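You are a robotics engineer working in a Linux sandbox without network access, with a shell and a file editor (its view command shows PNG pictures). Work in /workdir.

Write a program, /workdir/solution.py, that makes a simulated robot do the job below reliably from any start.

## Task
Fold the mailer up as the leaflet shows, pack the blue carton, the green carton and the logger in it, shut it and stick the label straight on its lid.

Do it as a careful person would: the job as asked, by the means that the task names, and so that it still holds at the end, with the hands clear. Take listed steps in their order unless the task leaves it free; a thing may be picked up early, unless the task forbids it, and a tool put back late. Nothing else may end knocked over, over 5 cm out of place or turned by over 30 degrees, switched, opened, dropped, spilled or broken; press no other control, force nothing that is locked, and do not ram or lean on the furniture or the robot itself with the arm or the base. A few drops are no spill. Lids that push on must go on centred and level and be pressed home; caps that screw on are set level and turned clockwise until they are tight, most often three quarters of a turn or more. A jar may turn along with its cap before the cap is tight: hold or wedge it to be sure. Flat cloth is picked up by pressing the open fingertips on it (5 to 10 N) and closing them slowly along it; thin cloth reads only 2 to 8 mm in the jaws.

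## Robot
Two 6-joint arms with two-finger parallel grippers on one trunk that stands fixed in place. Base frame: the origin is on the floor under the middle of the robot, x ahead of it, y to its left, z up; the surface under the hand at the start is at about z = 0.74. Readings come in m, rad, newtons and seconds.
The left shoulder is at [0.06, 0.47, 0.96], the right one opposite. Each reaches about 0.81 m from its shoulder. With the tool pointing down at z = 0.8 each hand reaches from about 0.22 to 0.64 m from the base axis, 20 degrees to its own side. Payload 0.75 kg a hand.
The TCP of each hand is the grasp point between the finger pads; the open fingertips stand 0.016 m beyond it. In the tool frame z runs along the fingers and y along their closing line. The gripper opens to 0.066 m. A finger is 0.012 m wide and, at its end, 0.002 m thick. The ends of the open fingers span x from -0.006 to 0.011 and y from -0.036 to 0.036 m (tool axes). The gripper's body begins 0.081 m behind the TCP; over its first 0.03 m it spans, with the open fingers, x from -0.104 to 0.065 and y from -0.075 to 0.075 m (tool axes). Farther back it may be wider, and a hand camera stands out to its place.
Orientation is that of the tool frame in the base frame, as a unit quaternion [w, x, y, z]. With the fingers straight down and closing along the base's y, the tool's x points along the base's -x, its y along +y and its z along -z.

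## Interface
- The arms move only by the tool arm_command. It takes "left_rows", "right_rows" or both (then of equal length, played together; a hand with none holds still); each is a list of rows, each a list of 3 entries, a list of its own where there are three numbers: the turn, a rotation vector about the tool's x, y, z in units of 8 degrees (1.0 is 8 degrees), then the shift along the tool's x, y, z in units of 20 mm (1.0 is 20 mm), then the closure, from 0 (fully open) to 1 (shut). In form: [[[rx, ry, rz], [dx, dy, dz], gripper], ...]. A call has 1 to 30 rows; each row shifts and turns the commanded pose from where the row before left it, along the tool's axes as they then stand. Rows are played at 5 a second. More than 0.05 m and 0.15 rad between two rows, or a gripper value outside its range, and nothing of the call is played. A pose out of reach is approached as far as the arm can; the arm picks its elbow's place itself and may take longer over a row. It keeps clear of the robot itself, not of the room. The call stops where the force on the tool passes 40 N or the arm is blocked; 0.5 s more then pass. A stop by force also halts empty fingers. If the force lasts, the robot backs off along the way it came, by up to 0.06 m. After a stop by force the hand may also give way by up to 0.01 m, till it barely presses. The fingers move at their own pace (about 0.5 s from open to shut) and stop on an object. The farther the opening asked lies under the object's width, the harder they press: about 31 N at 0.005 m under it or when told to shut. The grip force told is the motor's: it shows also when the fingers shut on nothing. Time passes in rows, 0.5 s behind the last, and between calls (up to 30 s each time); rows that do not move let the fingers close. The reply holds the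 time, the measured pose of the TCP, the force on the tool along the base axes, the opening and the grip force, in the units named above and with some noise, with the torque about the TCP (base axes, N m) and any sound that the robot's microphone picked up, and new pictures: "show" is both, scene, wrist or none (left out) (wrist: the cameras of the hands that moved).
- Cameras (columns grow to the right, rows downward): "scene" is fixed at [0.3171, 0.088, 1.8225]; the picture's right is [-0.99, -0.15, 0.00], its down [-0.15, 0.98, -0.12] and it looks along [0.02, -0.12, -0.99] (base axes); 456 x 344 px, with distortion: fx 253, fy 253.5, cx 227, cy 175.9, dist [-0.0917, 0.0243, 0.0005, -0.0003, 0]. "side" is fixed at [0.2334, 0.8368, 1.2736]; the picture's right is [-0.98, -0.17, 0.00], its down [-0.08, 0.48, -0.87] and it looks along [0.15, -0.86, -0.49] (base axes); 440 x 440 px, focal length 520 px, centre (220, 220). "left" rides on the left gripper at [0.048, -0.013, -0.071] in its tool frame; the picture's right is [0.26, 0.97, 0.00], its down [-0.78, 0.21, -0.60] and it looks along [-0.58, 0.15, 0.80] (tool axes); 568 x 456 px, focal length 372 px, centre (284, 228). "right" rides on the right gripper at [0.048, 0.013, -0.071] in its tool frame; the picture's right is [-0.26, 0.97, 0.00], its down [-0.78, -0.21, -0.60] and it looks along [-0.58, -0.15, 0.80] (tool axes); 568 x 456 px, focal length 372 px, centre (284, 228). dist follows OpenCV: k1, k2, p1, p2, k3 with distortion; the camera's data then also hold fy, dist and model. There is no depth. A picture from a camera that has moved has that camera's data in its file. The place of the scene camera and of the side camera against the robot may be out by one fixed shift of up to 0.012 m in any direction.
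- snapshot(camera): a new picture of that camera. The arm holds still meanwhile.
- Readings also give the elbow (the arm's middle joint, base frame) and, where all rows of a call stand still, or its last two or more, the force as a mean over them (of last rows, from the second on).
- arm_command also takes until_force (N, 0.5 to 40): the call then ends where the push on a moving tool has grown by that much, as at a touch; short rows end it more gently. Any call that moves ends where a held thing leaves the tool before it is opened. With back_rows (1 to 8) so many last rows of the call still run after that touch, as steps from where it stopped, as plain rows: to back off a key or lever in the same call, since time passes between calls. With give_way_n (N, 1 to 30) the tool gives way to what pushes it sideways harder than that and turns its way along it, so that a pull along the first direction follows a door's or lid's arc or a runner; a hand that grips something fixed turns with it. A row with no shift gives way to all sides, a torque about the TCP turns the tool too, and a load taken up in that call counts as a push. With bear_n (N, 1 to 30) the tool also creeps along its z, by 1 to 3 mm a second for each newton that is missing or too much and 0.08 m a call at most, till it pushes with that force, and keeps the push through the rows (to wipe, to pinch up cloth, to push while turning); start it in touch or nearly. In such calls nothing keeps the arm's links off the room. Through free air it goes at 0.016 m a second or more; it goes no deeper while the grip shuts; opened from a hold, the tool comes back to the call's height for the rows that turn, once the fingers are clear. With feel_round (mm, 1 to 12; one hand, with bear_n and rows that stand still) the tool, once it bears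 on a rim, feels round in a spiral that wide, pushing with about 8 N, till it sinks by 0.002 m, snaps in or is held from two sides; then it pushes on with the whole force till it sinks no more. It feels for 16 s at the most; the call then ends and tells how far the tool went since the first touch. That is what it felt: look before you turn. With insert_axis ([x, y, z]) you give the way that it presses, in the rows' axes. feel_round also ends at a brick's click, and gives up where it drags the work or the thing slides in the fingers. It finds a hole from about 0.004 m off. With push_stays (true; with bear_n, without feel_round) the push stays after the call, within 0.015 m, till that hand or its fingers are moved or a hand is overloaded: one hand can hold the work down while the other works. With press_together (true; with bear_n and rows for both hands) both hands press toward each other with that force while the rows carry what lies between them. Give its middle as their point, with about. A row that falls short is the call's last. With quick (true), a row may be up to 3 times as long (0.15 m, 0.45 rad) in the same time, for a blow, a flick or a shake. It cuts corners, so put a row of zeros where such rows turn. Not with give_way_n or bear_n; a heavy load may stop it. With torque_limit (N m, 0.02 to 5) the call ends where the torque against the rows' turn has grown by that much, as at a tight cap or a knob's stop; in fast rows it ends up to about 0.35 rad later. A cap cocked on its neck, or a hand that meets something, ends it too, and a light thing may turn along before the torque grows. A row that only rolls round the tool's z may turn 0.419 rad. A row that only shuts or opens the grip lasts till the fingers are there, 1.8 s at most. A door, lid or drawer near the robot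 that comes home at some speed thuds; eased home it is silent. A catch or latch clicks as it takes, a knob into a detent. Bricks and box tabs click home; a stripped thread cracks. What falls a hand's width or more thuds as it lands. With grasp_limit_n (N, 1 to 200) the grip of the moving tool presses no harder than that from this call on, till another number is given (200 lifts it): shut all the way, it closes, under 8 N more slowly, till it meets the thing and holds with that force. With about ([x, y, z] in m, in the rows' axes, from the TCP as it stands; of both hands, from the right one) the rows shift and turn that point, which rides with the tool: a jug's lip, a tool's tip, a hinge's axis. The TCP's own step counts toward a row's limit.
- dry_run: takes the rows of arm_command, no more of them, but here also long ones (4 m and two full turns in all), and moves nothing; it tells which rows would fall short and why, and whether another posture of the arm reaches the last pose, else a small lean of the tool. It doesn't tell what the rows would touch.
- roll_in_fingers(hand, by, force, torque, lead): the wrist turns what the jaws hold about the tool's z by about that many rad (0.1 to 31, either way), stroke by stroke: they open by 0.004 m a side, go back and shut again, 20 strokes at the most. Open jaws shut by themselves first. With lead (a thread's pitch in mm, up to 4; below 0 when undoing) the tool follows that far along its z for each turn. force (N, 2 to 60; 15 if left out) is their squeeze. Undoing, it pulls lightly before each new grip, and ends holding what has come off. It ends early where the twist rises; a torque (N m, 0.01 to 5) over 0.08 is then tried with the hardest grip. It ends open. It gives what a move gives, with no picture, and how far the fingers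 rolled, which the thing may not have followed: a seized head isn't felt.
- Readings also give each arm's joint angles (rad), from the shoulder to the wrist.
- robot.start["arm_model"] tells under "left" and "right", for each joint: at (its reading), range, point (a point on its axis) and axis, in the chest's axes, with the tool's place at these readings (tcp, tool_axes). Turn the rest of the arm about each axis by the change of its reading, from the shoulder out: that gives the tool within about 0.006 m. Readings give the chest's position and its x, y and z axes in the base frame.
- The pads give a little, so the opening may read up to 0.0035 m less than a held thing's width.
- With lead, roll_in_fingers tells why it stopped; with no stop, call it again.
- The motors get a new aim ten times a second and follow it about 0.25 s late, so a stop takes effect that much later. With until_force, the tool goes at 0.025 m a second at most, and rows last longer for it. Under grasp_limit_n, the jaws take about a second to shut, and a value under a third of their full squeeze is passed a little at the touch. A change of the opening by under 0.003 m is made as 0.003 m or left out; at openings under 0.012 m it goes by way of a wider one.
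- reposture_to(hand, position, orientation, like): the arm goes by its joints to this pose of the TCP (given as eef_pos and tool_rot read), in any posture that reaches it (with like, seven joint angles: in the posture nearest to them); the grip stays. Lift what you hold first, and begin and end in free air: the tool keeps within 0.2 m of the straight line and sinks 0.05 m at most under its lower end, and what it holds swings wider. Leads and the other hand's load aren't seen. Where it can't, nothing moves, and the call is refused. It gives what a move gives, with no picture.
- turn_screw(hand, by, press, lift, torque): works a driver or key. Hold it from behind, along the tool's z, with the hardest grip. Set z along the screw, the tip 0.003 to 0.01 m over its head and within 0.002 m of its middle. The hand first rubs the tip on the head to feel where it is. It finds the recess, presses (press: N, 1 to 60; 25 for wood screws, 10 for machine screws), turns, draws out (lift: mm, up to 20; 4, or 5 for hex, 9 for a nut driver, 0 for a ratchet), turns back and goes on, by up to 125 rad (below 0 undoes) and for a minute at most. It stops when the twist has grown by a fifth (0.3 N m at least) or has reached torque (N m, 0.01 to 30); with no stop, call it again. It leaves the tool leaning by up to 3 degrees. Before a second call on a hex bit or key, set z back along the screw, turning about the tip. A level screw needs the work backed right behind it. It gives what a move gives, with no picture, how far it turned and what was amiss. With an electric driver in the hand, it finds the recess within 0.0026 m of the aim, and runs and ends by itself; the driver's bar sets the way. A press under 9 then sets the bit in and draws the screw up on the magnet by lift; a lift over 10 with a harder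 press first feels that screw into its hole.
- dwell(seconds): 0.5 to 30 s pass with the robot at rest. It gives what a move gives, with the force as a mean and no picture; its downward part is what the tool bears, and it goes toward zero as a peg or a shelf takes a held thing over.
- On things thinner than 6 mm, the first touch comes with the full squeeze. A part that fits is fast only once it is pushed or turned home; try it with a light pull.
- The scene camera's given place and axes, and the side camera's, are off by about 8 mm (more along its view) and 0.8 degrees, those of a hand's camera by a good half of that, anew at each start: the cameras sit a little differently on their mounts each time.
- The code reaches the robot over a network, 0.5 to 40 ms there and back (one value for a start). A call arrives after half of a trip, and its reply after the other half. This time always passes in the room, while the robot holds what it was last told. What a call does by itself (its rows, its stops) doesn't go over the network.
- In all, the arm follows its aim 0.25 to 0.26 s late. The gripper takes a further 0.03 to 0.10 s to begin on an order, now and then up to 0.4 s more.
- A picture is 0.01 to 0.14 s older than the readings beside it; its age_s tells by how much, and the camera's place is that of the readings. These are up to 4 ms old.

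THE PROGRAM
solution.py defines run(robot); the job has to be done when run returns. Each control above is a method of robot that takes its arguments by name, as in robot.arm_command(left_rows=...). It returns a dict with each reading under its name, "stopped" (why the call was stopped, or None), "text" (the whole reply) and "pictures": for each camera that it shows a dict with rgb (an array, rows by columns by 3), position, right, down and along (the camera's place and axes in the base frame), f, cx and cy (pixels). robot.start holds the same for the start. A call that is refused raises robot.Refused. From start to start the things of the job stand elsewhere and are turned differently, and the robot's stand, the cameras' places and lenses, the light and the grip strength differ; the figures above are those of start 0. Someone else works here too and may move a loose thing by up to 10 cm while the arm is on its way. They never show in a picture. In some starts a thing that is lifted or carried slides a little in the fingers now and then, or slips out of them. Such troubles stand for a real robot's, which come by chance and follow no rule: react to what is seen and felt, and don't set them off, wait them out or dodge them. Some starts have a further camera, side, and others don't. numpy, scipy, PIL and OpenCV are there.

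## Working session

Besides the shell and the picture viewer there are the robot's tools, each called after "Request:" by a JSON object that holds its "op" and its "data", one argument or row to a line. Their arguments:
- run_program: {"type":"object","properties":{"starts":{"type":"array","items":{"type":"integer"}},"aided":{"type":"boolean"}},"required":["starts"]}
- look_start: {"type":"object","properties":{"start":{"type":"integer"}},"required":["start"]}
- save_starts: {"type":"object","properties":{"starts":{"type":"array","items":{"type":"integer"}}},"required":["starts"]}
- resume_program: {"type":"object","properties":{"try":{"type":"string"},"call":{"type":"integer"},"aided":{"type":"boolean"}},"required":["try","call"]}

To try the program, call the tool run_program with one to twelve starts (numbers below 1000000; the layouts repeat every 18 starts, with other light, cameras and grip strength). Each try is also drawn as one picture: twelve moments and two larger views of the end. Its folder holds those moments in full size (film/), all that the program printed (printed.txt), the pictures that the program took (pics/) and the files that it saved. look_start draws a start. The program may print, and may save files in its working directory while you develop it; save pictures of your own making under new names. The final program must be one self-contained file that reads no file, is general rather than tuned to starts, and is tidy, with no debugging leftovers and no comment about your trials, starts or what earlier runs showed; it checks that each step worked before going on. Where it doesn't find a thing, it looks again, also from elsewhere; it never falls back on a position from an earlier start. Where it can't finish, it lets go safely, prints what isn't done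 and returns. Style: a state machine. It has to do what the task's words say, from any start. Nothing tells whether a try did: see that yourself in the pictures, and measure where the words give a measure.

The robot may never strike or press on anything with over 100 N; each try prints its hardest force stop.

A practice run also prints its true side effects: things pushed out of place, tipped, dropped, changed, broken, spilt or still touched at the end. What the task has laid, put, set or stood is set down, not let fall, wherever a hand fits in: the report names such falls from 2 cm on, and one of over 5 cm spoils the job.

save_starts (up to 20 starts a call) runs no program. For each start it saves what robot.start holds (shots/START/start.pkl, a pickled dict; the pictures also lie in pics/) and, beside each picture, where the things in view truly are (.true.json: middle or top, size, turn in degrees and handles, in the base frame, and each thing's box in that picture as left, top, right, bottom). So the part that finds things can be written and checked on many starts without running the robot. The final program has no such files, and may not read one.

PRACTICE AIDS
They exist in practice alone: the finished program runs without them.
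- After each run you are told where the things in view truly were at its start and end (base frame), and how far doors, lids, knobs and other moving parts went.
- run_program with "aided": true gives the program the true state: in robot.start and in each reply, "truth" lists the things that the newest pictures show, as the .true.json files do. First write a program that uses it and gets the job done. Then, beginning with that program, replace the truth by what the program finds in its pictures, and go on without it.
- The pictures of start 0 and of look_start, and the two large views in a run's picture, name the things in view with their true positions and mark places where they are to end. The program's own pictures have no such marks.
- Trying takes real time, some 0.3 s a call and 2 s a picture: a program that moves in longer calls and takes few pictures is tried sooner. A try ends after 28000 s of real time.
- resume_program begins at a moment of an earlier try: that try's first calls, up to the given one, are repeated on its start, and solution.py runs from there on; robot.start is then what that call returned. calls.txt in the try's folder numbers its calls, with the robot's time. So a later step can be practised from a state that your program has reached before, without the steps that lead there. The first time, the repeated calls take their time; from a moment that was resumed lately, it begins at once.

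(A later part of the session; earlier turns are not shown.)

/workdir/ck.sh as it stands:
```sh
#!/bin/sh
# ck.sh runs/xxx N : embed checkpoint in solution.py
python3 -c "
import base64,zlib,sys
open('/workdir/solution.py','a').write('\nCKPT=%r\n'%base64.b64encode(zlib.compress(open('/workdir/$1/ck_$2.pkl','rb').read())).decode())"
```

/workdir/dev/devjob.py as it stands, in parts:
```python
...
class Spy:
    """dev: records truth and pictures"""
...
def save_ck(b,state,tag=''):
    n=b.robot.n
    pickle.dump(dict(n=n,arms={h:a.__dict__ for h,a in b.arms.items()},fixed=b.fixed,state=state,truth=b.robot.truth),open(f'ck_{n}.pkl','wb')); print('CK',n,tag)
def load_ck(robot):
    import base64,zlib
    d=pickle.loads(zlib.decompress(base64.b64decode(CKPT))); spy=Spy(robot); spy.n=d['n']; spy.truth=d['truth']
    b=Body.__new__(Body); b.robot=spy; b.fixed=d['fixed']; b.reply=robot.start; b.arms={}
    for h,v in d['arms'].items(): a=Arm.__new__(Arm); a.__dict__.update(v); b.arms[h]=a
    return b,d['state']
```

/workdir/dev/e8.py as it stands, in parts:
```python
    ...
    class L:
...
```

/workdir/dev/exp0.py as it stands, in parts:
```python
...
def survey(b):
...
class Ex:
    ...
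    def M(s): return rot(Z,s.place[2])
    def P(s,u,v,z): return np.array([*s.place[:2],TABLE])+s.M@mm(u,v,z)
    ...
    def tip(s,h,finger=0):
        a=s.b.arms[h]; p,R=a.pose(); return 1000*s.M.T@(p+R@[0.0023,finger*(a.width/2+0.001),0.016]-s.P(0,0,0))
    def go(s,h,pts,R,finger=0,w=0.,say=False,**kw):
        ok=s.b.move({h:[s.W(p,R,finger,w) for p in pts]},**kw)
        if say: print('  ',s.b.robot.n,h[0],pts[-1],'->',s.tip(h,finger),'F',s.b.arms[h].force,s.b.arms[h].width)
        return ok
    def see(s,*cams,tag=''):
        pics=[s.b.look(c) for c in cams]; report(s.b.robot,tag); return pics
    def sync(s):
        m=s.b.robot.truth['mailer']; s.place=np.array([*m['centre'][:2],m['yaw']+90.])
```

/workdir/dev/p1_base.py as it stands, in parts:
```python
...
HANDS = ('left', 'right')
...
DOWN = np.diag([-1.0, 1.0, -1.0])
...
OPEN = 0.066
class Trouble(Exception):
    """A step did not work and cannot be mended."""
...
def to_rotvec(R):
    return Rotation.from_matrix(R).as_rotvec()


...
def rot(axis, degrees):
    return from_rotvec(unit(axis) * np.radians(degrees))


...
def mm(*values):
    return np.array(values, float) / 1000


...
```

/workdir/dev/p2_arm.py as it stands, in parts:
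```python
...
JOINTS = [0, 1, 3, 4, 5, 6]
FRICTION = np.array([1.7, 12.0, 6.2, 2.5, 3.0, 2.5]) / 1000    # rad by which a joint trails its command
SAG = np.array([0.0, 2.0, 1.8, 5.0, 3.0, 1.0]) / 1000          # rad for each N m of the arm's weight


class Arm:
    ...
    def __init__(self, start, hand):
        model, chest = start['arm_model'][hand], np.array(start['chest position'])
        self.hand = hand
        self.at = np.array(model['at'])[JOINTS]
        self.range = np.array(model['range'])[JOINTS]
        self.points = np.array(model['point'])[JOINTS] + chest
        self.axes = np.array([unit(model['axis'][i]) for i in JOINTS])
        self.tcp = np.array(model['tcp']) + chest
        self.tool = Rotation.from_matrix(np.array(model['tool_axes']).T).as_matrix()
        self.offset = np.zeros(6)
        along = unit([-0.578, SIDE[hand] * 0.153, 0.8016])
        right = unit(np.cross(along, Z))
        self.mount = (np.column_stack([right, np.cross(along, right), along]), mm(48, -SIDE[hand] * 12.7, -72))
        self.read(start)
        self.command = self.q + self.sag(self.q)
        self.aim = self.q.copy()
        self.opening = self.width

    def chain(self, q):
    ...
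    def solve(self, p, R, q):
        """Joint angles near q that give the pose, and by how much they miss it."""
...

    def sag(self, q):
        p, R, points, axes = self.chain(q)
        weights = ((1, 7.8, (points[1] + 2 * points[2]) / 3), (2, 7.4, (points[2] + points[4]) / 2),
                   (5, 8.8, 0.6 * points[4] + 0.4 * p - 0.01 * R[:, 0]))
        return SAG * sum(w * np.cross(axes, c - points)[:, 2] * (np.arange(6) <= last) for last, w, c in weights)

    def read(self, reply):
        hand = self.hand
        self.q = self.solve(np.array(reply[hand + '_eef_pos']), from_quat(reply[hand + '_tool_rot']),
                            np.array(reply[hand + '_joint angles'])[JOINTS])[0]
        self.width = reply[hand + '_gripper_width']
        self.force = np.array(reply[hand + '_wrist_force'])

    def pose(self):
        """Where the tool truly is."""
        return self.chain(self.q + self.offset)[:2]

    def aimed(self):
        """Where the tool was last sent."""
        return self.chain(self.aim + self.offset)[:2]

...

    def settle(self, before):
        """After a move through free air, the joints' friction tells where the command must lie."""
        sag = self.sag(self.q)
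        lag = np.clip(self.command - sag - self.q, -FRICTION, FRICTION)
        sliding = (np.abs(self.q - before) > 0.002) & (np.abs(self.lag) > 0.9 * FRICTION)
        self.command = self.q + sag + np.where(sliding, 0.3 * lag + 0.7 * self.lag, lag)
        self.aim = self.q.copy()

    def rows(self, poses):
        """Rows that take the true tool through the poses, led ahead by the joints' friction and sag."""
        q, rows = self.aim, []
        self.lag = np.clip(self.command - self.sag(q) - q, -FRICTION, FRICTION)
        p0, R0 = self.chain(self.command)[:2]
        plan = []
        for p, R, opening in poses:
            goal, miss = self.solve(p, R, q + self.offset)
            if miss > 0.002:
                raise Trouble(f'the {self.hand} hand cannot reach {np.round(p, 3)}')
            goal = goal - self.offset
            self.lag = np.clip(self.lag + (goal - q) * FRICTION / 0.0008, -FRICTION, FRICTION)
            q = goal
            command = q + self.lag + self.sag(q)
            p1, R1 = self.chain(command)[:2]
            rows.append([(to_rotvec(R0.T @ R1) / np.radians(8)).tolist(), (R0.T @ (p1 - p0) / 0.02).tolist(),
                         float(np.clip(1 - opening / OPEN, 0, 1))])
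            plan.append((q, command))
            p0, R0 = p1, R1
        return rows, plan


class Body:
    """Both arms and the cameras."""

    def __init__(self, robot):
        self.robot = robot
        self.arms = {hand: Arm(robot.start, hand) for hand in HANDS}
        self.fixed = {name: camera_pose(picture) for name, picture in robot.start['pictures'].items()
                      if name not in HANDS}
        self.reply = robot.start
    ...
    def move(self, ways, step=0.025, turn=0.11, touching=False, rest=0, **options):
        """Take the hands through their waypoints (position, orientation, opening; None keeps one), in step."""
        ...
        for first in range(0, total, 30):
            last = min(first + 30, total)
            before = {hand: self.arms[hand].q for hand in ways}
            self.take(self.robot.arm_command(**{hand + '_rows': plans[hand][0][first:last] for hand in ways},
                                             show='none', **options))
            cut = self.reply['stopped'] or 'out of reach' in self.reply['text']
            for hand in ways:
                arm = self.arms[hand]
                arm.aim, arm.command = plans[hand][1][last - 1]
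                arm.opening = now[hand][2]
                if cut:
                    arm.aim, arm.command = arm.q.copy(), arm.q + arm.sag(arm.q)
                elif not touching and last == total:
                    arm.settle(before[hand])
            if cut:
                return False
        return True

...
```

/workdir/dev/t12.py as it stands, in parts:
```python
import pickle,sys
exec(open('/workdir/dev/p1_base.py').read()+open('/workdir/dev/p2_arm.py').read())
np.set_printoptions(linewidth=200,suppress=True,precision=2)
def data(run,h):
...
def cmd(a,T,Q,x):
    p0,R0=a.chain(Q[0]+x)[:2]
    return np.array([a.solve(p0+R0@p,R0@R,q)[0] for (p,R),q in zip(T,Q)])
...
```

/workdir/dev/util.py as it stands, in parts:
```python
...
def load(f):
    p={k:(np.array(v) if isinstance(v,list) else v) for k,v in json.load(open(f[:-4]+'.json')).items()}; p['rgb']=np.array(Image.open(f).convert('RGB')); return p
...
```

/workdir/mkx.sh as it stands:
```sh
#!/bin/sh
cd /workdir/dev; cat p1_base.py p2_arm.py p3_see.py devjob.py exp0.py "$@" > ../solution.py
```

```bash
cd /workdir; cat > dev/t13.py <<'E'
import numpy as np
np.set_printoptions(linewidth=220,suppress=True,precision=1,formatter={'float':lambda x:'%6.1f'%x})
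d=np.load('v/010_start17_right.npz'); C,Q,T,G,k=[d[n] for n in('C','Q','TAU','G','kind')]
for i in range(1,45): print('%2d'%k[i],'dC',np.clip((C[i]-C[i-1])*1000,-99,99),'E',(C[i]-Q[i])*1000,'T',T[i]*[1,1,1,10,1,10])
E
python3 dev/t13.py
```

```text
18 dC [ -99.0  -99.0   99.0   -6.0  -99.0  -99.0] E [  -2.3   -2.9   -5.4    2.5    7.8   -5.8] T [   0.1    0.1    2.1    1.2    1.5   -0.5]
12 dC [  99.0   99.0  -99.0   99.0    6.4   99.0] E [   2.9    3.8  -17.5    1.5    6.2    3.9] T [  -0.2   -1.0   -3.5    2.7   -2.2    0.7]
 0 dC [   0.0    0.0   -0.0   -0.0    0.0    0.0] E [   2.8    2.9  -15.6    1.5    5.2    3.7] T [  -0.2   -0.9   -2.9    1.9   -1.9    0.0]
 1 dC [   2.2  -29.7   29.6    1.7  -16.8    0.7] E [   4.3  -24.5   -2.7   -0.2    2.7    4.3] T [   0.8    0.5    4.1    1.8    3.1    0.1]
 4 dC [  -8.2   26.6   21.4   -0.8  -23.2  -12.8] E [  -1.0    4.0    2.1    0.1   -1.9   -3.7] T [   0.3    1.7    1.4    0.2    0.1   -0.4]
 1 dC [  -1.0  -28.4  -14.8   -1.2   12.9   -0.0] E [   1.8  -23.8  -14.7   -2.9    5.9    0.2] T [   0.5   -1.7    0.4    3.4    1.4    0.2]
 8 dC [   5.3  -50.2   99.0    2.7  -46.1   -3.5] E [   4.4  -23.7   -0.5   -0.4    0.5   -2.7] T [   0.4    0.1    3.8   -0.7    2.7    0.3]
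 0 dC [   0.0    0.0   -0.0   -0.0    0.0    0.0] E [   4.2  -22.7   -2.2   -0.4    1.3   -2.8] T [   0.7    0.1    3.3    0.3    2.4   -0.1]
 2 dC [   0.3   -5.1  -31.6   -2.3   29.9    8.5] E [   4.1  -19.1  -23.3   -3.6   10.7    2.9] T [   0.1   -2.1   -0.7    0.8    0.6   -0.4]
 4 dC [  13.6   33.8  -25.4    3.4   13.6   15.1] E [   4.0    2.7  -13.8    0.2    1.9    3.2] T [  -0.6   -0.5   -3.3    0.7   -2.2    0.3]
 2 dC [ -12.3  -47.3   50.1   -4.0  -18.8  -15.4] E [  -0.3  -24.2   -0.2   -0.5    1.1   -2.8] T [   0.4    0.3    3.6   -1.7    2.5   -0.3]
 9 dC [ -82.8  -19.7   99.0   99.0  -99.0  -99.0] E [  -2.0    9.0  -18.3    5.1    6.2   -8.3] T [  -0.8    0.4   -1.6    1.1   -1.6    0.2]
 0 dC [   0.0    0.0   -0.0   -0.0    0.0    0.0] E [  -1.2    8.2  -17.7    2.7    5.4   -4.0] T [  -0.7    0.2   -1.1    1.3   -1.1    0.6]
 1 dC [  -4.2   -3.9   -7.3   -6.9   12.6    2.6] E [  -3.2    4.1  -17.9    2.0    6.1   -2.8] T [  -1.4   -0.9   -3.1    1.5   -1.8   -0.6]
 4 dC [  -5.6   24.0  -11.5    6.9  -10.9  -12.0] E [  -2.7    3.6  -13.7    7.2   -2.6   -3.1] T [  -1.2   -0.3   -3.1    4.3   -2.4    0.4]
 1 dC [   6.7   14.7   14.9    4.2  -16.2   -7.2] E [   4.2    4.5   -1.5    0.5   -1.2    4.1] T [   0.6    1.4    1.2   -1.2    0.2    0.0]
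 1 dC [ -31.8  -39.0    3.2   -8.9   30.0  -17.4] E [   2.4  -24.8   -0.3   -3.4    4.1    4.2] T [   0.8   -0.2    3.1   -4.5    2.5   -0.1]
 0 dC [   0.0    0.0   -0.0   -0.0    0.0    0.0] E [   2.4  -24.0   -1.3   -3.5    4.3    4.3] T [   0.8   -0.4    2.8   -3.2    2.4   -0.2]
 1 dC [  12.3  -21.4   19.4   -0.0   -8.5   13.8] E [   4.2  -26.3    3.4   -0.3   -4.6    4.4] T [   1.5   -0.2    3.3   -3.1    2.6    0.0]
 1 dC [  16.1   -8.4    7.7    1.1   -7.2   14.3] E [   2.7  -22.9    0.5   -0.0   -3.2   -0.7] T [   1.9   -0.6    3.0   -1.0    2.5   -0.3]
 1 dC [  -7.8   -6.4   11.7    4.6   -2.2  -11.7] E [  -1.3  -22.2   -1.7    3.3   -0.1   -2.9] T [   0.9   -0.2    2.8   -2.9    2.1    0.5]
 7 dC [  99.0  -99.0   99.0  -99.0  -99.0   99.0] E [   3.7  -15.1    0.9   -9.6   -3.3   12.1] T [   0.2   -0.5    2.2   -1.7    1.1   -0.5]
 0 dC [   0.0   -0.0   -0.0   -0.0    0.0    0.0] E [   3.6  -14.5   -0.2  -10.0   -2.7   12.5] T [   0.5   -0.8    1.8   -1.2    0.9   -0.9]
 4 dC [  -5.7  -22.4  -15.7  -18.6   30.7   18.6] E [  -1.7  -13.8  -15.0   -4.8    4.6    6.5] T [   0.2   -2.1   -1.3    0.8   -0.1   -0.4]
 2 dC [   5.6   40.7   24.4   26.1  -33.4  -26.4] E [   0.6    4.4    3.4    8.9   -6.3  -11.7] T [   0.4    1.5    1.5   -0.2    0.4    0.1]
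 1 dC [   9.4    2.5  -14.2  -14.3   -3.3   21.6] E [   4.1    5.7  -10.9   -6.3    3.6    7.1] T [  -0.0    0.5   -0.3    0.3   -0.3    0.2]
 1 dC [ -23.9   48.0  -29.3   44.8  -11.9  -62.3] E [  -2.8    2.2  -15.7   -5.9    2.4    4.9] T [  -0.7    0.2   -1.9    1.1   -1.2    0.9]
 0 dC [  -0.0    0.0    0.0    0.0   -0.0   -0.0] E [  -3.2    2.1  -14.7   -3.3    3.2    4.4] T [  -0.4    0.1   -1.6    1.3   -1.0    0.8]
 8 dC [ -33.4   35.8  -27.5   44.1    8.5  -71.3] E [  -1.5    6.1  -13.7    3.9    0.8   -2.0] T [  -0.9   -0.1   -2.6    1.4   -1.3    0.8]
 1 dC [  11.0    4.1   -6.6  -15.1   -1.7   21.4] E [   1.8    4.0  -14.3   -3.5    0.7    1.4] T [  -0.4   -0.7   -3.1    0.9   -1.4   -0.5]
 1 dC [   5.7    4.4   16.2    7.7  -13.8    1.2] E [   1.7    6.2    4.0   11.9   -7.6   -6.7] T [   0.3    1.8    1.5    0.2    0.4    0.7]
14 dC [  13.1   99.0  -99.0  -99.0   99.0   99.0] E [  -2.8    5.2  -12.9    3.5    3.2    0.0] T [  -0.4   -0.6   -2.6    2.3   -1.3    0.8]
 0 dC [   0.0    0.0   -0.0   -0.0    0.0    0.0] E [  -2.4    4.7  -11.4    3.6    2.2    0.2] T [  -0.3   -0.2   -1.9    2.0   -1.0    0.8]
 3 dC [  38.9    4.3   26.3   -5.8  -30.0   33.7] E [   1.9    3.3    4.2   -0.3   -4.7   -2.5] T [   0.3    1.4    1.3   -1.1    0.2   -0.5]
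 4 dC [ -11.0  -44.7   31.7    7.4   -8.9  -16.0] E [  -5.6  -16.3    1.9    7.1    1.3  -11.1] T [   0.4    0.2    3.2   -1.2    1.8    0.3]
 3 dC [  40.9   34.5  -26.9  -10.4   -3.5   45.6] E [   2.8    4.3  -11.2    1.4   -2.1   -2.4] T [  -0.3   -0.6   -2.8    0.4   -1.5   -0.5]
 3 dC [ -39.7    8.3   18.9   12.2   -7.4  -47.6] E [  -2.6    3.7    6.1    4.5   -6.7   -7.3] T [   0.2    0.6    0.4    1.1    0.0    0.2]
 0 dC [  -0.0    0.0   -0.0    0.0   -0.0   -0.0] E [  -2.6    3.8    4.4    4.2   -5.1   -6.9] T [   0.2    1.3    1.0    0.2    0.1    0.1]
 8 dC [ -26.0  -58.2   18.6    0.2   26.6  -22.6] E [  -5.0  -16.8    5.5    7.3   -2.3   -9.1] T [   0.2   -0.2    2.9   -2.4    2.1   -0.4]
 8 dC [   8.6  -32.5   64.8    5.3  -37.8   -4.0] E [   4.5  -16.5    7.3    1.5  -10.1   -2.7] T [   0.5   -0.2    3.1   -0.1    1.9    0.4]
 1 dC [   3.3   26.4    6.9    1.4   -9.7    2.6] E [   2.9    8.3   -2.3    2.4   -0.2   -3.8] T [  -0.1    0.6   -0.6    0.0   -0.5   -0.2]
12 dC [ -99.0   99.0  -99.0   99.0  -49.4  -99.0] E [   0.8    6.3  -13.7    2.2   -2.6   -5.3] T [  -0.9   -0.3   -2.7    2.8   -1.6    0.5]
 0 dC [  -0.0    0.0    0.0    0.0   -0.0   -0.0] E [   0.0    6.6  -13.7    2.7   -0.6   -6.1] T [  -0.8   -0.4   -2.6    2.5   -1.4    0.1]
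 1 dC [   4.4   13.9   20.7    9.5  -24.7  -12.5] E [   4.8    6.4    3.2    1.7   -7.7   -4.5] T [   0.2    1.3    0.8   -0.1   -0.0    0.5]
```

```bash
cd /workdir; cat > dev/t14.py <<'E'
exec(open('/workdir/dev/t12.py').read().split("if __name__")[0])
for run in ('010_start17','010_start4'):
    for h in HANDS:
        a,T,Q,TAU,kind=data(run,h); G=np.array([a.sag(q)/np.where(SAG>0,SAG,1) for q in Q])
        dQ=np.vstack([np.zeros(6),np.diff(Q,axis=0)]); small=(kind>0)&(np.abs(dQ).max(1)<0.12)
        def fit(x,show=False):
            E=(cmd(a,T,Q,x)-Q)*1000; res=[]; Rz=np.zeros_like(E)
            for j in range(6):
                ok=small&(np.abs(dQ[:,j])>0.003); s=np.sign(dQ[:,j])
                A=np.c_[s,s*np.abs(G[:,j]),G[:,j]][ok] if j in(1,2) else np.c_[s,G[:,j]][ok]; c=np.linalg.lstsq(A,E[ok,j],rcond=None)[0]; r=E[ok,j]-A@c; res.append(r*(1 if j<3 else .4)); Rz[ok,j]=r
                if show: print(j,ok.sum(),'c',c,'sd',r.std().round(2),'G',G[:,j].min().round(2),G[:,j].max().round(2))
            if show:
                import cv2
                np.save(f'/workdir/v/res_{run}_{h}.npy',np.c_[kind,dQ*1000,Rz])
            return np.concatenate(res)
        x=least_squares(fit,np.zeros(6),max_nfev=5).x; print(run,h,x*1000); fit(x,True)
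r=np.load('/workdir/v/res_010_start17_right.npy')
np.set_printoptions(formatter={'float':lambda x:'%5.1f'%x})
for i in range(2,50): print(int(r[i,0]),np.clip(r[i,1:4],-99,99),r[i,7:])
E
python3 dev/t14.py
```

```text
010_start17 left [ -0.95  -6.04 -12.83  -1.83  -1.99   1.59]
0 67 c [2.83 0.  ] sd 1.58 G 0.0 0.0
1 74 c [1.77 1.57 2.71] sd 2.58 G -7.96 -2.51
2 81 c [2.22 1.42 3.87] sd 3.37 G -3.81 -2.92
3 69 c [ 0.67 15.81] sd 4.79 G -0.2 0.31
4 82 c [3.04 5.82] sd 3.58 G -0.3 0.08
5 86 c [  1.08 -11.7 ] sd 5.41 G -0.05 0.0
010_start17 right [  0.24 -13.16   2.38   3.04  -2.9    0.51]
0 74 c [2.1 0. ] sd 1.56 G 0.0 0.0
1 81 c [-0.12  1.84  1.65] sd 2.09 G -8.68 -2.47
2 80 c [-1.33  2.63  0.34] sd 3.12 G -3.8 -3.07
3 55 c [0.36 4.22] sd 3.38 G -0.14 0.37
4 77 c [2.2  2.32] sd 3.68 G -0.37 0.12
5 78 c [ 1.23 19.9 ] sd 3.76 G -0.04 0.0
010_start4 left [ 0.49 -8.46 -8.16 -1.75  1.83 -0.1 ]
0 69 c [2.07 0.  ] sd 1.84 G 0.0 0.0
1 76 c [4.84 1.22 2.45] sd 1.94 G -7.97 -2.49
2 89 c [5.34 0.6  2.58] sd 3.38 G -3.81 -2.92
3 73 c [0.03 0.95] sd 5.32 G -0.2 0.31
4 82 c [ 3.35 -2.29] sd 3.42 G -0.3 0.08
5 80 c [ 0.76 27.07] sd 6.49 G -0.05 0.0
010_start4 right [  0.63 -17.19   5.4   -0.71  -3.62  -0.71]
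0 70 c [2.52 0.  ] sd 2.07 G 0.0 0.0
1 80 c [0.91 1.88 2.04] sd 2.1 G -8.46 -2.47
2 87 c [6.27 0.31 1.21] sd 3.15 G -3.8 -3.07
3 53 c [1.95 3.78] sd 4.29 G -0.14 0.37
4 83 c [2.52 1.53] sd 3.45 G -0.37 0.13
5 77 c [ 2.36 10.41] sd 5.26 G -0.04 0.0
12 [ 99.0  99.0 -99.0] [  0.0   0.0   0.0   0.0   0.0   0.0]
0 [  0.1   0.9  -2.0] [  0.0   0.0   0.0   0.0   0.0   0.0]
1 [  0.7  -2.3  16.7] [  0.0   0.0  -2.8  -0.1   3.6   0.0]
4 [ -2.9  -1.8  16.7] [  0.0   0.0   2.2   0.0  -1.1  -2.1]
1 [ -3.8  -0.7   1.9] [  3.7   0.0   0.0   0.0   2.4   1.9]
8 [  2.7 -50.2  89.3] [  0.0  -1.3  -1.0   0.0   1.8   0.0]
0 [  0.2  -1.0   1.7] [  0.0   0.0   0.0   0.0   0.0   0.0]
2 [  0.4  -8.7 -10.6] [  0.0   3.2  -7.9   0.0   7.6   0.0]
4 [ 13.7  12.0 -34.9] [  1.8  -3.9   1.9   0.0  -1.4   2.5]
2 [ -7.9 -20.4  36.6] [  1.6  -2.0  -0.9   0.4   2.5  -1.1]
9 [-81.2 -52.9  99.0] [  0.0   0.0   0.0   0.0   0.0   0.0]
0 [ -0.8   0.8  -0.6] [  0.0   0.0   0.0   0.0   0.0   0.0]
1 [ -2.2   0.2  -7.2] [  0.0   0.0  -2.4   1.7   3.4   0.0]
4 [ -6.1  24.6 -15.7] [ -1.0  -2.9   1.9   0.0   0.0  -1.2]
1 [ -0.3  13.8   2.7] [  0.0  -2.0   0.0  -0.4   0.2   6.0]
1 [-30.0  -9.7   2.0] [  4.1  -2.8   0.0  -3.8   1.3   6.1]
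0 [  0.0  -0.8   1.1] [  0.0   0.0   0.0   0.0   0.0   0.0]
1 [ 10.4 -19.1  14.7] [  1.7  -4.5   2.4  -0.7   0.0   4.0]
1 [ 17.7 -11.7  10.5] [  0.2  -1.3  -0.6   0.0  -1.5  -1.0]
1 [ -3.9  -7.1  13.9] [  0.5  -0.8  -2.9   0.0   1.7  -0.8]
7 [ 99.0 -99.0  99.0] [  0.0   0.0   0.0   0.0   0.0   0.0]
0 [  0.1  -0.6   1.2] [  0.0   0.0   0.0   0.0   0.0   0.0]
4 [ -0.4 -23.2  -0.9] [  0.0  -2.0   0.0  -7.0   4.8  10.5]
2 [  3.4  22.5   6.0] [ -0.5  -1.6   0.8   5.9  -1.9  -5.3]
1 [  5.9   1.2   0.1] [  3.1   0.0   0.0   0.0   8.0   0.0]
1 [-17.0  51.5 -24.5] [  0.3  -3.8  -3.7  -8.7   6.5  11.2]
0 [  0.5   0.1  -1.0] [  0.0   0.0   0.0   0.0   0.0   0.0]
8 [-35.1  31.8 -28.5] [  1.4   0.1  -1.5   1.5   0.3   3.7]
1 [  7.6   6.2  -5.9] [  0.6  -2.0  -2.2  -5.3   0.0   4.6]
1 [  5.8   2.2  -2.1] [  0.5   0.0   0.0  10.1  -3.8  -3.3]
14 [ 17.6  99.0 -99.0] [  0.0   0.0   0.0   0.0   0.0   0.0]
0 [ -0.4   0.5  -1.5] [  0.0   0.0   0.0   0.0   0.0   0.0]
3 [ 34.6   5.6  10.7] [  0.5  -2.4   2.1   0.0  -1.8  -2.1]
4 [ -3.4 -25.0  33.9] [ -2.9  -0.0  -0.3   0.0   4.3  -8.1]
3 [ 32.5  13.9 -13.8] [  1.4  -1.3   1.1   2.0   0.0  -1.9]
3 [-34.4   8.9   1.5] [  0.2  -2.0   0.0   4.4   0.0  -4.5]
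0 [  0.1  -0.1   1.7] [  0.0   0.0   0.0   0.0   0.0   0.0]
8 [-23.6 -37.6  17.5] [ -2.3  -0.8   3.3   0.0  -3.6  -6.2]
8 [ -0.9 -32.8  63.0] [  0.0  -1.5   5.0   1.2  -6.9   0.4]
1 [  4.9   1.7  16.4] [  1.5   0.0  -4.3   0.0   2.9  -3.2]
12 [-99.0  99.0 -99.0] [  0.0   0.0   0.0   0.0   0.0   0.0]
0 [  0.8  -0.4  -0.0] [  0.0   0.0   0.0   0.0   0.0   0.0]
1 [ -0.4  14.2   3.8] [  0.0   0.2   1.9   1.0  -5.1  -2.5]
8 [-15.8 -40.3  40.1] [ -0.9   0.2   2.3  -1.7  -4.2  -0.7]
1 [ -2.5  22.9  -5.5] [  0.0  -0.7   2.1  -3.7  -6.5   0.3]
1 [  4.6   5.1   0.2] [ -1.2   0.6   0.0   0.0  -1.0  -8.5]
0 [  0.6   0.6  -1.8] [  0.0   0.0   0.0   0.0   0.0   0.0]
4 [-20.4  -7.9  13.5] [  1.5  -1.2  -1.4  -7.3   0.0   3.7]
```

```bash
cd /workdir; python3 - <<'E'
s=open('dev/p2_arm.py').read()
s=s.replace('''FRICTION = np.array([1.7, 12.0, 6.2, 2.5, 3.0, 2.5]) / 1000    # rad by which a joint trails its command
SAG = np.array([0.0, 2.0, 1.8, 5.0, 3.0, 1.0]) / 1000          # rad for each N m of the arm's weight
''','''FRICTION = mm(2.2, 1.5, 7.2, 1.8, 2.8, 1.8)     # rad by which a joint trails its command
LOADED = mm(0.0, 1.65, 0.0, 0.0, 0.0, 0.0)      # more of that for each N m of the arm's weight
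SAG = mm(0.0, 2.2, 2.0, 4.0, 2.5, 1.0)          # rad by which a joint yields to each N m
''')
s=s.replace('''        self.command = self.q + self.sag(self.q)
        self.aim = self.q.copy()
        self.opening''','''        self.restart()
        self.opening''')
s=s.replace('''    def sag(self, q):
        p, R''','''    def softness(self, q):
        """How far each joint sags, and how far it trails."""
        p, R''')
s=s.replace('''        return SAG * sum(w * np.cross(axes, c - points)[:, 2] * (np.arange(6) <= last) for last, w, c in weights)
''','''        load = sum(w * np.cross(axes, c - points)[:, 2] * (np.arange(6) <= last) for last, w, c in weights)
        return SAG * load, FRICTION + LOADED * np.abs(load)

    def restart(self):
        """After a stop, the command lies where the arm is."""
        self.aim, self.command, self.lean, self.trust = self.q.copy(), self.q + self.softness(self.q)[0], np.zeros(6), 0
''')
a=s.index('    def settle'); b=s.index('class Body')
s=s[:a]+'''    def settle(self, before):
        """After a move through free air, the joints' friction tells where the command must lie."""
        sag, friction = self.softness(self.q)
        self.trust += 1
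        lag = self.command - sag - self.q
        sliding = (np.abs(self.q - before) > 0.002) & (np.abs(self.lean) > 0.9)
        lag += max(0.3, 1 / self.trust) * (np.where(sliding, self.lean * friction, np.clip(lag, -friction, friction)) - lag)
        self.command = self.q + sag + lag

    def rows(self, poses):
        """Rows that take the true tool through the poses, led ahead by the joints' friction and sag."""
        q, lean, rows, plan = self.aim, self.lean, [], []
        p0, R0 = self.chain(self.command)[:2]
        for p, R, opening in poses:
            goal, miss = self.solve(p, R, q + self.offset)
            if miss > 0.002:
                raise Trouble(f'the {self.hand} hand cannot reach {np.round(p, 3)}')
            goal = goal - self.offset
            q, lean = goal, np.clip(lean + (goal - q) / 0.0008, -1, 1)
            sag, friction = self.softness(q)
            command = q + lean * friction + sag
            p1, R1 = self.chain(command)[:2]
            rows.append([(to_rotvec(R0.T @ R1) / np.radians(8)).tolist(), (R0.T @ (p1 - p0) / 0.02).tolist(),
                         float(np.clip(1 - opening / OPEN, 0, 1))])
            plan.append((q, command, lean))
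            p0, R0 = p1, R1
        return rows, plan


'''+s[b:]
s=s.replace("arm.aim, arm.command = plans[hand][1][last - 1]","arm.aim, arm.command, arm.lean = plans[hand][1][last - 1]")
s=s.replace("                    arm.aim, arm.command = arm.q.copy(), arm.q + arm.sag(arm.q)\n","                    arm.restart()\n")
open('dev/p2_arm.py','w').write(s)
s=open('dev/exp0.py').read()
s=s.replace("print('  ',s.b.robot.n,h[0],pts[-1],'->',s.tip(h,finger),'F',s.b.arms[h].force,s.b.arms[h].width)","print('  ',s.b.robot.n,h[0],np.array(pts[-1],float),'->',s.tip(h,finger),'F',s.b.arms[h].force,s.b.arms[h].width,s.b.reply[h+'_gripper_force'])")
s=s.replace("    def see(","""    def tcp(s,h):
        return 1000*s.M.T@(s.b.arms[h].pose()[0]-s.P(0,0,0))
    def shift(s,h,d,w=None,R=None,say=True,**kw):
        a=s.b.arms[h]; ok=s.b.move({h:[(a.aimed()[0]+s.M@mm(*d),None if R is None else s.M@R,w)]},**kw)
        if say: print('  ',s.b.robot.n,h[0],'by',d,'tips',s.tip(h,-1),s.tip(h,1),'F',a.force,a.width,s.b.reply[h+'_gripper_force'])
        return ok
    def see(""")
open('dev/exp0.py','w').write(s)
E
cat > dev/e9.py <<'E'
def run(robot):
    spy=Spy(robot); b=Body(spy); place,pics=survey(b); e=Ex(b,place)
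    save_ck(b,place)
    RL=rot(X,-15)@DOWN
    e.go('left',[(0,50,80),(0,50,12)],RL,say=True); e.go('left',[(0,50,-2)],RL,step=0.004,touching=True,say=True)
    save_ck(b,place,'held'); e.see('scene'); e.sync()
    R=rot(X,7)@DOWN; w=OPEN; u=77
    e.go('right',[(u,-148,120),(u,-148,10)],R,-1,w,say=True)
    e.go('right',[(u,-147,-1)],R,-1,w,say=True,step=0.002,touching=True)
    e.shift('right',(0,0,0),w=0,touching=True,grasp_limit_n=3,rest=4); e.see('right')
    for d in ((0,0,4),(0,0,4),(0,0,4),(0,2,6),(0,4,6),(0,6,6),(0,6,4)):
        e.shift('right',d,touching=True,step=0.002); e.see('right')
    e.shift('right',(0,0,0),w=OPEN,touching=True,rest=3); e.see('right')
    save_ck(b,e.place,'lifted')
E
./mkx.sh e9.py
```

```text
(no output)
```

Request:
{"op": "run_program", "data": {
  "starts": [17],
  "aided": true
}}

```text
start 17: the program ran to its end; ended at 67 s after 48 calls; force stops 0; side effects: wj mailer is still touched; picture: runs/011_start17/film.png
truly, at the start (base frame, m): mailer middle [0.34, 0.048, 0.741], turned -90.0 degrees; blue carton middle [0.439, 0.474, 0.763], turned -26.0 degrees; mailer inside top [0.344, 0.048, 0.743], turned -90.0 degrees; green carton middle [0.406, 0.407, 0.758], turned -26.0 degrees; logger middle [0.374, 0.342, 0.757], turned -26.0 degrees; label middle [0.359, -0.316, 0.815], turned -83.0 degrees; mailer front wall middle [0.258, 0.048, 0.741], turned to -0.0 degrees (shut 90.0, open 0.0); mailer right front ear middle [0.26, -0.068, 0.741], turned to -0.0 degrees (shut 90.0, open 0.0); mailer right outer wall middle [0.34, -0.075, 0.741], turned to -0.0 degrees (shut 90.0, open 0.0); mailer right wall top middle [0.34, -0.106, 0.741], turned to 0.0 degrees (shut 90.0, open 0.0); mailer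 back wall middle [0.421, 0.049, 0.741], turned to -0.0 degrees (shut 90.0, open 0.0); mailer right inner wall middle [0.34, -0.136, 0.741], turned to 0.0 degrees (shut 90.0, open 0.0); mailer right back ear middle [0.42, -0.067, 0.741], turned to 0.0 degrees (shut 90.0, open 0.0); mailer left front ear middle [0.259, 0.164, 0.741], turned to -0.0 degrees (shut 90.0, open 0.0); mailer left outer wall middle [0.339, 0.172, 0.741], turned to -0.0 degrees (shut 90.0, open 0.0); mailer left wall top middle [0.339, 0.203, 0.741], turned to 0.0 degrees (shut 90.0, open 0.0)
truly, at the end (base frame, m): mailer middle [0.348, 0.047, 0.741], turned -86.0 degrees; blue carton middle [0.439, 0.474, 0.763], turned -26.0 degrees; mailer inside top [0.352, 0.047, 0.743], turned -86.0 degrees; green carton middle [0.406, 0.407, 0.758], turned -26.0 degrees; logger middle [0.374, 0.342, 0.757], turned -26.0 degrees; label middle [0.359, -0.316, 0.815], turned -83.0 degrees; mailer right back ear middle [0.435, -0.064, 0.742], turned to -0.0 degrees (shut 90.0, open 0.0); mailer left outer wall middle [0.34, 0.17, 0.742], turned to 0.1 degrees (shut 90.0, open 0.0); mailer right outer wall middle [0.356, -0.076, 0.742], turned to 0.0 degrees (shut 90.0, open 0.0); mailer back wall middle [0.429, 0.052, 0.742], turned to 0.0 degrees (shut 90.0, open 0.0); mailer front wall middle [0.267, 0.042, 0.742], turned to 0.1 degrees (shut 90.0, open 0.0); mailer right wall top middle [0.358, -0.107, 0.742], turned to 0.0 degrees (shut 90.0, open 0.0); mailer left wall top middle [0.338, 0.201, 0.742], turned to -0.0 degrees (shut 90.0, open 0.0); mailer left back ear middle [0.42, 0.168, 0.742], turned to 0.0 degrees (shut 90.0, open 0.0); mailer left front ear middle [0.26, 0.158, 0.742], turned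 to 0.0 degrees (shut 90.0, open 0.0); mailer right lid wing middle [0.517, -0.047, 0.742], turned to -0.0 degrees (shut 90.0, open 0.0)
truly, parts that move: mailer front wall turns from 90 (shut) to 0 (open) degrees: -0 at the start, -0 to 0.1 on the way, 0.1 at the end; mailer right front ear turns from 90 (shut) to 0 (open) degrees: -0 at the start, -0 to -0 on the way, -0 at the end; mailer right outer wall turns from 90 (shut) to 0 (open) degrees: -0 at the start, -0 to -0 on the way, 0 at the end; mailer right wall top turns from 90 (shut) to 0 (open) degrees: 0 at the start, 0 to 0 on the way, 0 at the end; mailer back wall turns from 90 (shut) to 0 (open) degrees: -0 at the start, -0 to -0 on the way, 0 at the end; mailer right inner wall turns from 90 (shut) to 0 (open) degrees: 0 at the start, 0 to 0 on the way, 0 at the end; mailer right back ear turns from 90 (shut) to 0 (open) degrees: 0 at the start, 0 to 7 on the way, -0 at the end; mailer left front ear turns from 90 (shut) to 0 (open) degrees: -0 at the start, -0 to -0 on the way, 0 at the end
coarse [332.  70.   0.] 0.9735804991971975
place [340.2  48.6  -0.4] 1.333000898361206
left [ 2.2  0.5 -0.4 -4.4 -1.4  0.3] [ 47.7 -12.6 -64.9]
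right [-1.2  0.6 -0.3  2.   1.4  2. ] [ 39.4  15.1 -65.9]
CK 25 
   26 l [ 0. 50. 12.] -> [-1.1 50.8 11.4] F [ 1.1 -0.7  3.2] 0.0 25.5
   27 l [ 0. 50. -2.] -> [-0.2 49.5  0.8] F [-5.6  7.9 11.6] 0.0 25.8
CK 27 held
[28]   | [0.342, 0.046, 0.741] 0.0 tilt 0
   29 r [  77. -148.   10.] -> [  75.8 -147.1   10.5] F [2.  1.9 3.8] 0.066 0.2
   30 r [  77. -147.   -1.] -> [  76.1 -146.5   -1. ] F [-6.3 -7.4  3.1] 0.066 0.1
   31 r by (0, 0, 0) tips [  87.2 -137.6   -0.5] [  87.5 -108.     2.9] F [ 0.1 -4.6  1.3] 0.0278 1.7
[32]  Rbear=1 | [0.347, 0.047, 0.741] 3.0 tilt 0
   33 r by (0, 0, 4) tips [  87.9 -137.2    5.2] [  88.1 -111.1    8.2] F [ 5.1  0.2 -6.4] 0.0243 2.0
[34]  Rbear=7 | [0.347, 0.047, 0.741] 3.0 tilt 0
   35 r by (0, 0, 4) tips [  77.1 -116.6   12.9] [  77.  -105.5   14.4] F [ 5.3  6.4 -4.1] 0.0092 0.1
[36]   | [0.348, 0.047, 0.741] 4.0 tilt 0
   37 r by (0, 0, 4) tips [  77.6 -111.9   18.2] [  77.6 -109.2   18.6] F [ 3.9  4.8 -5.2] 0.0008 0.1
[38]   | [0.348, 0.047, 0.741] 4.0 tilt 0
   39 r by (0, 2, 6) tips [  76.7 -112.7   21.1] [  76.6 -110.    21.5] F [-0.7  0.3 -6.3] 0.0008 0.1
[40]   | [0.348, 0.047, 0.741] 4.0 tilt 0
   41 r by (0, 4, 6) tips [  77.6 -109.2   27.7] [  77.6 -106.4   28. ] F [ 0.1 -0.6 -5.4] 0.0008 0.0
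[42]   | [0.348, 0.047, 0.741] 4.0 tilt 0
   43 r by (0, 6, 6) tips [  77.  -103.4   33. ] [  77.  -100.6   33.3] F [ -8.9 -10.3   1.3] 0.0008 0.1
[44]   | [0.348, 0.047, 0.741] 4.0 tilt 0
   45 r by (0, 6, 4) tips [ 77.3 -97.8  36.4] [ 77.3 -95.   36.8] F [ -9.2 -10.6   1. ] 0.0008 0.1
[46]   | [0.348, 0.047, 0.741] 4.0 tilt 0
   47 r by (0, 0, 0) tips [  77.  -129.1   32.2] [ 77.1 -61.6  40.6] F [-1.5 -2.1  1.6] 0.066 0.0
[48]   | [0.348, 0.047, 0.741] 4.0 tilt 0
CK 48 lifted
```

```bash
cd /workdir; cat > dev/t15.py <<'E'
exec(open('/workdir/dev/t12.py').read().split("if __name__")[0])
for run in ('010_start17','010_start4'):
  for h in HANDS:
    log=pickle.load(open(f'/workdir/runs/{run}/log.pkl','rb'))
    a,T,Q,TAU,kind=data(run,h); G=np.array([a.softness(q)[0] for q in Q])
    F=np.array([r[h+'_wrist_force'] for _,r in log]); M=np.array([r[h+'_moment'] for _,r in log])
    Js=[]
    for q in Q:
        p0,R0,pts,ax=a.chain(q); Js.append(np.vstack([np.cross(ax,p0-pts).T,ax.T]))
    x0={'010_start17left':[ -0.95,-6.04,-12.83,-1.83,-1.99,1.59],'010_start17right':[0.24,-13.16,2.38,3.04,-2.9,0.51],'010_start4left':[0.49,-8.46,-8.16,-1.75,1.83,-0.1],'010_start4right':[0.63,-17.19,5.4,-0.71,-3.62,-0.71]}[run+h]
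    E=cmd(a,T,Q,np.array(x0)/1000)-Q-G
    for name,P in (('pinv',lambda J:np.linalg.pinv(J[:3].T)),('inv',lambda J:np.linalg.inv(J.T)[:3]),('damp',lambda J:(np.linalg.solve(J@J.T+1e-3*np.eye(6),J))[:3])):
        A=np.vstack([np.c_[-P(J)*e,-P(J)] for J,e in zip(Js[1:],E[1:])]); y=F[1:].ravel(); c=np.linalg.lstsq(A,y,rcond=None)[0]
        print(run,h,name,c[:6],'sd',(y-A@c).std().round(2),y.std().round(2))
    print('moment sd',M.std(0))
E
python3 dev/t15.py
```

```text
010_start17 left pinv [  101.24    96.67   290.33   179.39   112.52 58042.58] sd 2.25 4.52
010_start17 left inv [ 41.19 115.09 106.48   8.02  15.96  -7.84] sd 1.69 4.52
010_start17 left damp [ 40.81 118.23 110.58   8.67  18.34  -8.55] sd 1.68 4.52
moment sd [0.14 0.18 0.12]
010_start17 right pinv [    52.15    105.02    393.42    112.05    212.15 144982.78] sd 2.43 5.46
010_start17 right inv [ 50.73 137.75 121.37   7.95 -55.26  -9.32] sd 1.58 5.46
010_start17 right damp [ 51.47 141.36 127.7    7.99 -55.57  -9.5 ] sd 1.58 5.46
moment sd [0.11 0.14 0.09]
010_start4 left pinv [   79.82   100.89   290.89   188.33   109.36 36751.67] sd 2.31 4.73
010_start4 left inv [ 39.45 126.3  112.17   6.06   7.48  -6.71] sd 1.48 4.73
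010_start4 left damp [ 39.65 129.79 115.97   8.44   9.49  -7.18] sd 1.48 4.73
moment sd [0.13 0.18 0.11]
010_start4 right pinv [   71.35   102.83   396.11   178.9    200.82 27150.54] sd 2.21 5.21
010_start4 right inv [ 59.   124.37 106.29  15.36 -24.75 -16.04] sd 1.5 5.21
010_start4 right damp [ 59.02 127.52 112.27  14.84 -22.98 -15.98] sd 1.49 5.21
moment sd [0.11 0.14 0.09]
```

```bash
cd /workdir; cat > dev/e10.py <<'E'
def run(robot):
    b,place=load_ck(robot); e=Ex(b,place); log=[]
    for h,p,R in (('right',(150,-220),rot(X,10)@DOWN),('right',(120,-230),rot(X,45)@DOWN),('right',(140,-220),rot(X,20)@rot(Y,-25)@DOWN@rot(Z,60))):
        a=b.arms[h]; L=[]
        e.go(h,[(*p,120),(*p,12)],R); e.go(h,[(*p,4)],R,step=0.002)
        for d in [(0,0,-2)]*4+[(0,0,-4)]*3+[(6,0,0)]*3+[(-6,0,0)]*6+[(6,0,0)]*3+[(0,6,0)]*3+[(0,-6,0)]*6+[(0,6,0)]*3+[(0,0,4)]*6:
            ok=e.shift(h,d,touching=True,step=0.003,rest=3,say=False); L.append((a.q,a.command,a.force,a.lean,e.tip(h),b.reply[h+'_moment']))
            if not ok: break
        log.append(L); e.go(h,[(*p,120)],R)
    pickle.dump((b.arms['right'].__dict__,log),open('log.pkl','wb'))
E
./mkx.sh e10.py; ./ck.sh runs/011_start17 25
```

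```text
(no output)
```

Request:
{"op": "resume_program", "data": {
  "try": "runs/011_start17",
  "call": 25
}}

```text
start 17: the program ran to its end; ended at 87 s after 31 calls; force stops 6, the hardest at 46 N; side effects: none; picture: runs/012_start17/film.png
truly, at the start (base frame, m): mailer middle [0.34, 0.048, 0.741], turned -90.0 degrees; blue carton middle [0.439, 0.474, 0.763], turned -26.0 degrees; mailer inside top [0.344, 0.048, 0.743], turned -90.0 degrees; green carton middle [0.406, 0.407, 0.758], turned -26.0 degrees; logger middle [0.374, 0.342, 0.757], turned -26.0 degrees; label middle [0.359, -0.316, 0.815], turned -83.0 degrees; mailer front wall middle [0.258, 0.048, 0.741], turned to -0.0 degrees (shut 90.0, open 0.0); mailer right front ear middle [0.26, -0.068, 0.741], turned to -0.0 degrees (shut 90.0, open 0.0); mailer right outer wall middle [0.34, -0.075, 0.741], turned to -0.0 degrees (shut 90.0, open 0.0); mailer right wall top middle [0.34, -0.106, 0.741], turned to 0.0 degrees (shut 90.0, open 0.0); mailer back wall middle [0.421, 0.049, 0.741], turned to -0.0 degrees (shut 90.0, open 0.0); mailer right inner wall middle [0.34, -0.136, 0.741], turned to 0.0 degrees (shut 90.0, open 0.0); mailer right back ear middle [0.42, -0.067, 0.741], turned to 0.0 degrees (shut 90.0, open 0.0); mailer left front ear middle [0.259, 0.164, 0.741], turned to -0.0 degrees (shut 90.0, open 0.0); mailer left outer wall middle [0.339, 0.172, 0.741], turned to -0.0 degrees (shut 90.0, open 0.0); mailer left wall top middle [0.339, 0.203, 0.741], turned to 0.0 degrees (shut 90.0, open 0.0)
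truly, at the end (base frame, m): mailer middle [0.34, 0.048, 0.741], turned -90.0 degrees; blue carton middle [0.439, 0.474, 0.763], turned -26.0 degrees; mailer inside top [0.344, 0.048, 0.743], turned -90.0 degrees; green carton middle [0.406, 0.407, 0.758], turned -26.0 degrees; logger middle [0.374, 0.342, 0.757], turned -26.0 degrees; label middle [0.359, -0.316, 0.815], turned -83.0 degrees; label feeder middle [0.397, -0.311, 0.777], turned -83.0 degrees; mailer right back ear middle [0.42, -0.067, 0.741], turned to 0.0 degrees (shut 90.0, open 0.0); mailer right lid wing middle [0.502, -0.055, 0.741], turned to 0.0 degrees (shut 90.0, open 0.0); mailer right inner wall middle [0.34, -0.136, 0.741], turned to 0.0 degrees (shut 90.0, open 0.0); mailer right wall top middle [0.34, -0.106, 0.741], turned to 0.0 degrees (shut 90.0, open 0.0); mailer right outer wall middle [0.34, -0.075, 0.741], turned to -0.0 degrees (shut 90.0, open 0.0); mailer lid middle [0.501, 0.049, 0.741], turned to -0.0 degrees (shut 90.0, open 0.0); mailer back wall middle [0.421, 0.049, 0.741], turned to -0.0 degrees (shut 90.0, open 0.0); mailer right front ear middle [0.26, -0.068, 0.741], turned to -0.0 degrees (shut 90.0, open 0.0); mailer tuck flap middle [0.577, 0.049, 0.741], turned to -0.0 degrees (shut 90.0, open 0.0)
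truly, parts that move: mailer front wall turns from 90 (shut) to 0 (open) degrees: -0 at the start, -0 to -0 on the way, -0 at the end; mailer right front ear turns from 90 (shut) to 0 (open) degrees: -0 at the start, -0 to -0 on the way, -0 at the end; mailer right outer wall turns from 90 (shut) to 0 (open) degrees: -0 at the start, -0 to -0 on the way, -0 at the end; mailer right wall top turns from 90 (shut) to 0 (open) degrees: 0 at the start, 0 to 0 on the way, 0 at the end; mailer back wall turns from 90 (shut) to 0 (open) degrees: -0 at the start, -0 to -0 on the way, -0 at the end; mailer right inner wall turns from 90 (shut) to 0 (open) degrees: 0 at the start, 0 to 0 on the way, 0 at the end; mailer right back ear turns from 90 (shut) to 0 (open) degrees: 0 at the start, 0 to 0 on the way, 0 at the end; mailer left front ear turns from 90 (shut) to 0 (open) degrees: -0 at the start, -0 to -0 on the way, -0 at the end
   > 35 stops so far: 1, the hardest at 40 N
   > 35 stopped in row 3 (right hand): the force on the tool passed its limit at 40 N (the readings are from after the stop); the commanded pose is now the measured one
   > 36 stops so far: 1, the hardest at 40 N
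   > 37 stops so far: 2, the hardest at 46 N
   > 37 stopped in row 11 (right hand): the force on the tool passed its limit at 46 N (the readings are from after the stop); the commanded pose is now the measured one
   > 38 stops so far: 3, the hardest at 46 N
   > 38 stopped in row 12 (right hand): the force on the tool passed its limit at 40 N (the readings are from after the stop); the commanded pose is now the measured one
   > 39 stops so far: 3, the hardest at 46 N
   > 40 stops so far: 3, the hardest at 46 N
   > 41 stops so far: 3, the hardest at 46 N
   > 42 stops so far: 3, the hardest at 46 N
   > 43 stops so far: 3, the hardest at 46 N
   > 44 stops so far: 3, the hardest at 46 N
   > 45 stops so far: 4, the hardest at 46 N
   > 45 stopped in row 3 (right hand): the force on the tool passed its limit at 40 N (the readings are from after the stop); the commanded pose is now the measured one
   > 46 stops so far: 4, the hardest at 46 N
   > 47 stops so far: 5, the hardest at 46 N
   > 47 stopped in row 16 (right hand): the force on the tool passed its limit at 40 N (the readings are from after the stop); the commanded pose is now the measured one
   > 48 stops so far: 5, the hardest at 46 N
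   > 49 stops so far: 5, the hardest at 46 N
   > 50 stops so far: 5, the hardest at 46 N
   > 51 stops so far: 5, the hardest at 46 N
   > 52 stops so far: 5, the hardest at 46 N
   > 53 stops so far: 5, the hardest at 46 N
   > 54 stops so far: 5, the hardest at 46 N
   > 55 stops so far: 6, the hardest at 46 N
   > 55 stopped in row 2 (right hand): the force on the tool passed its limit at 41 N (the readings are from after the stop); the commanded pose is now the measured one
   > 56 stops so far: 6, the hardest at 46 N
```

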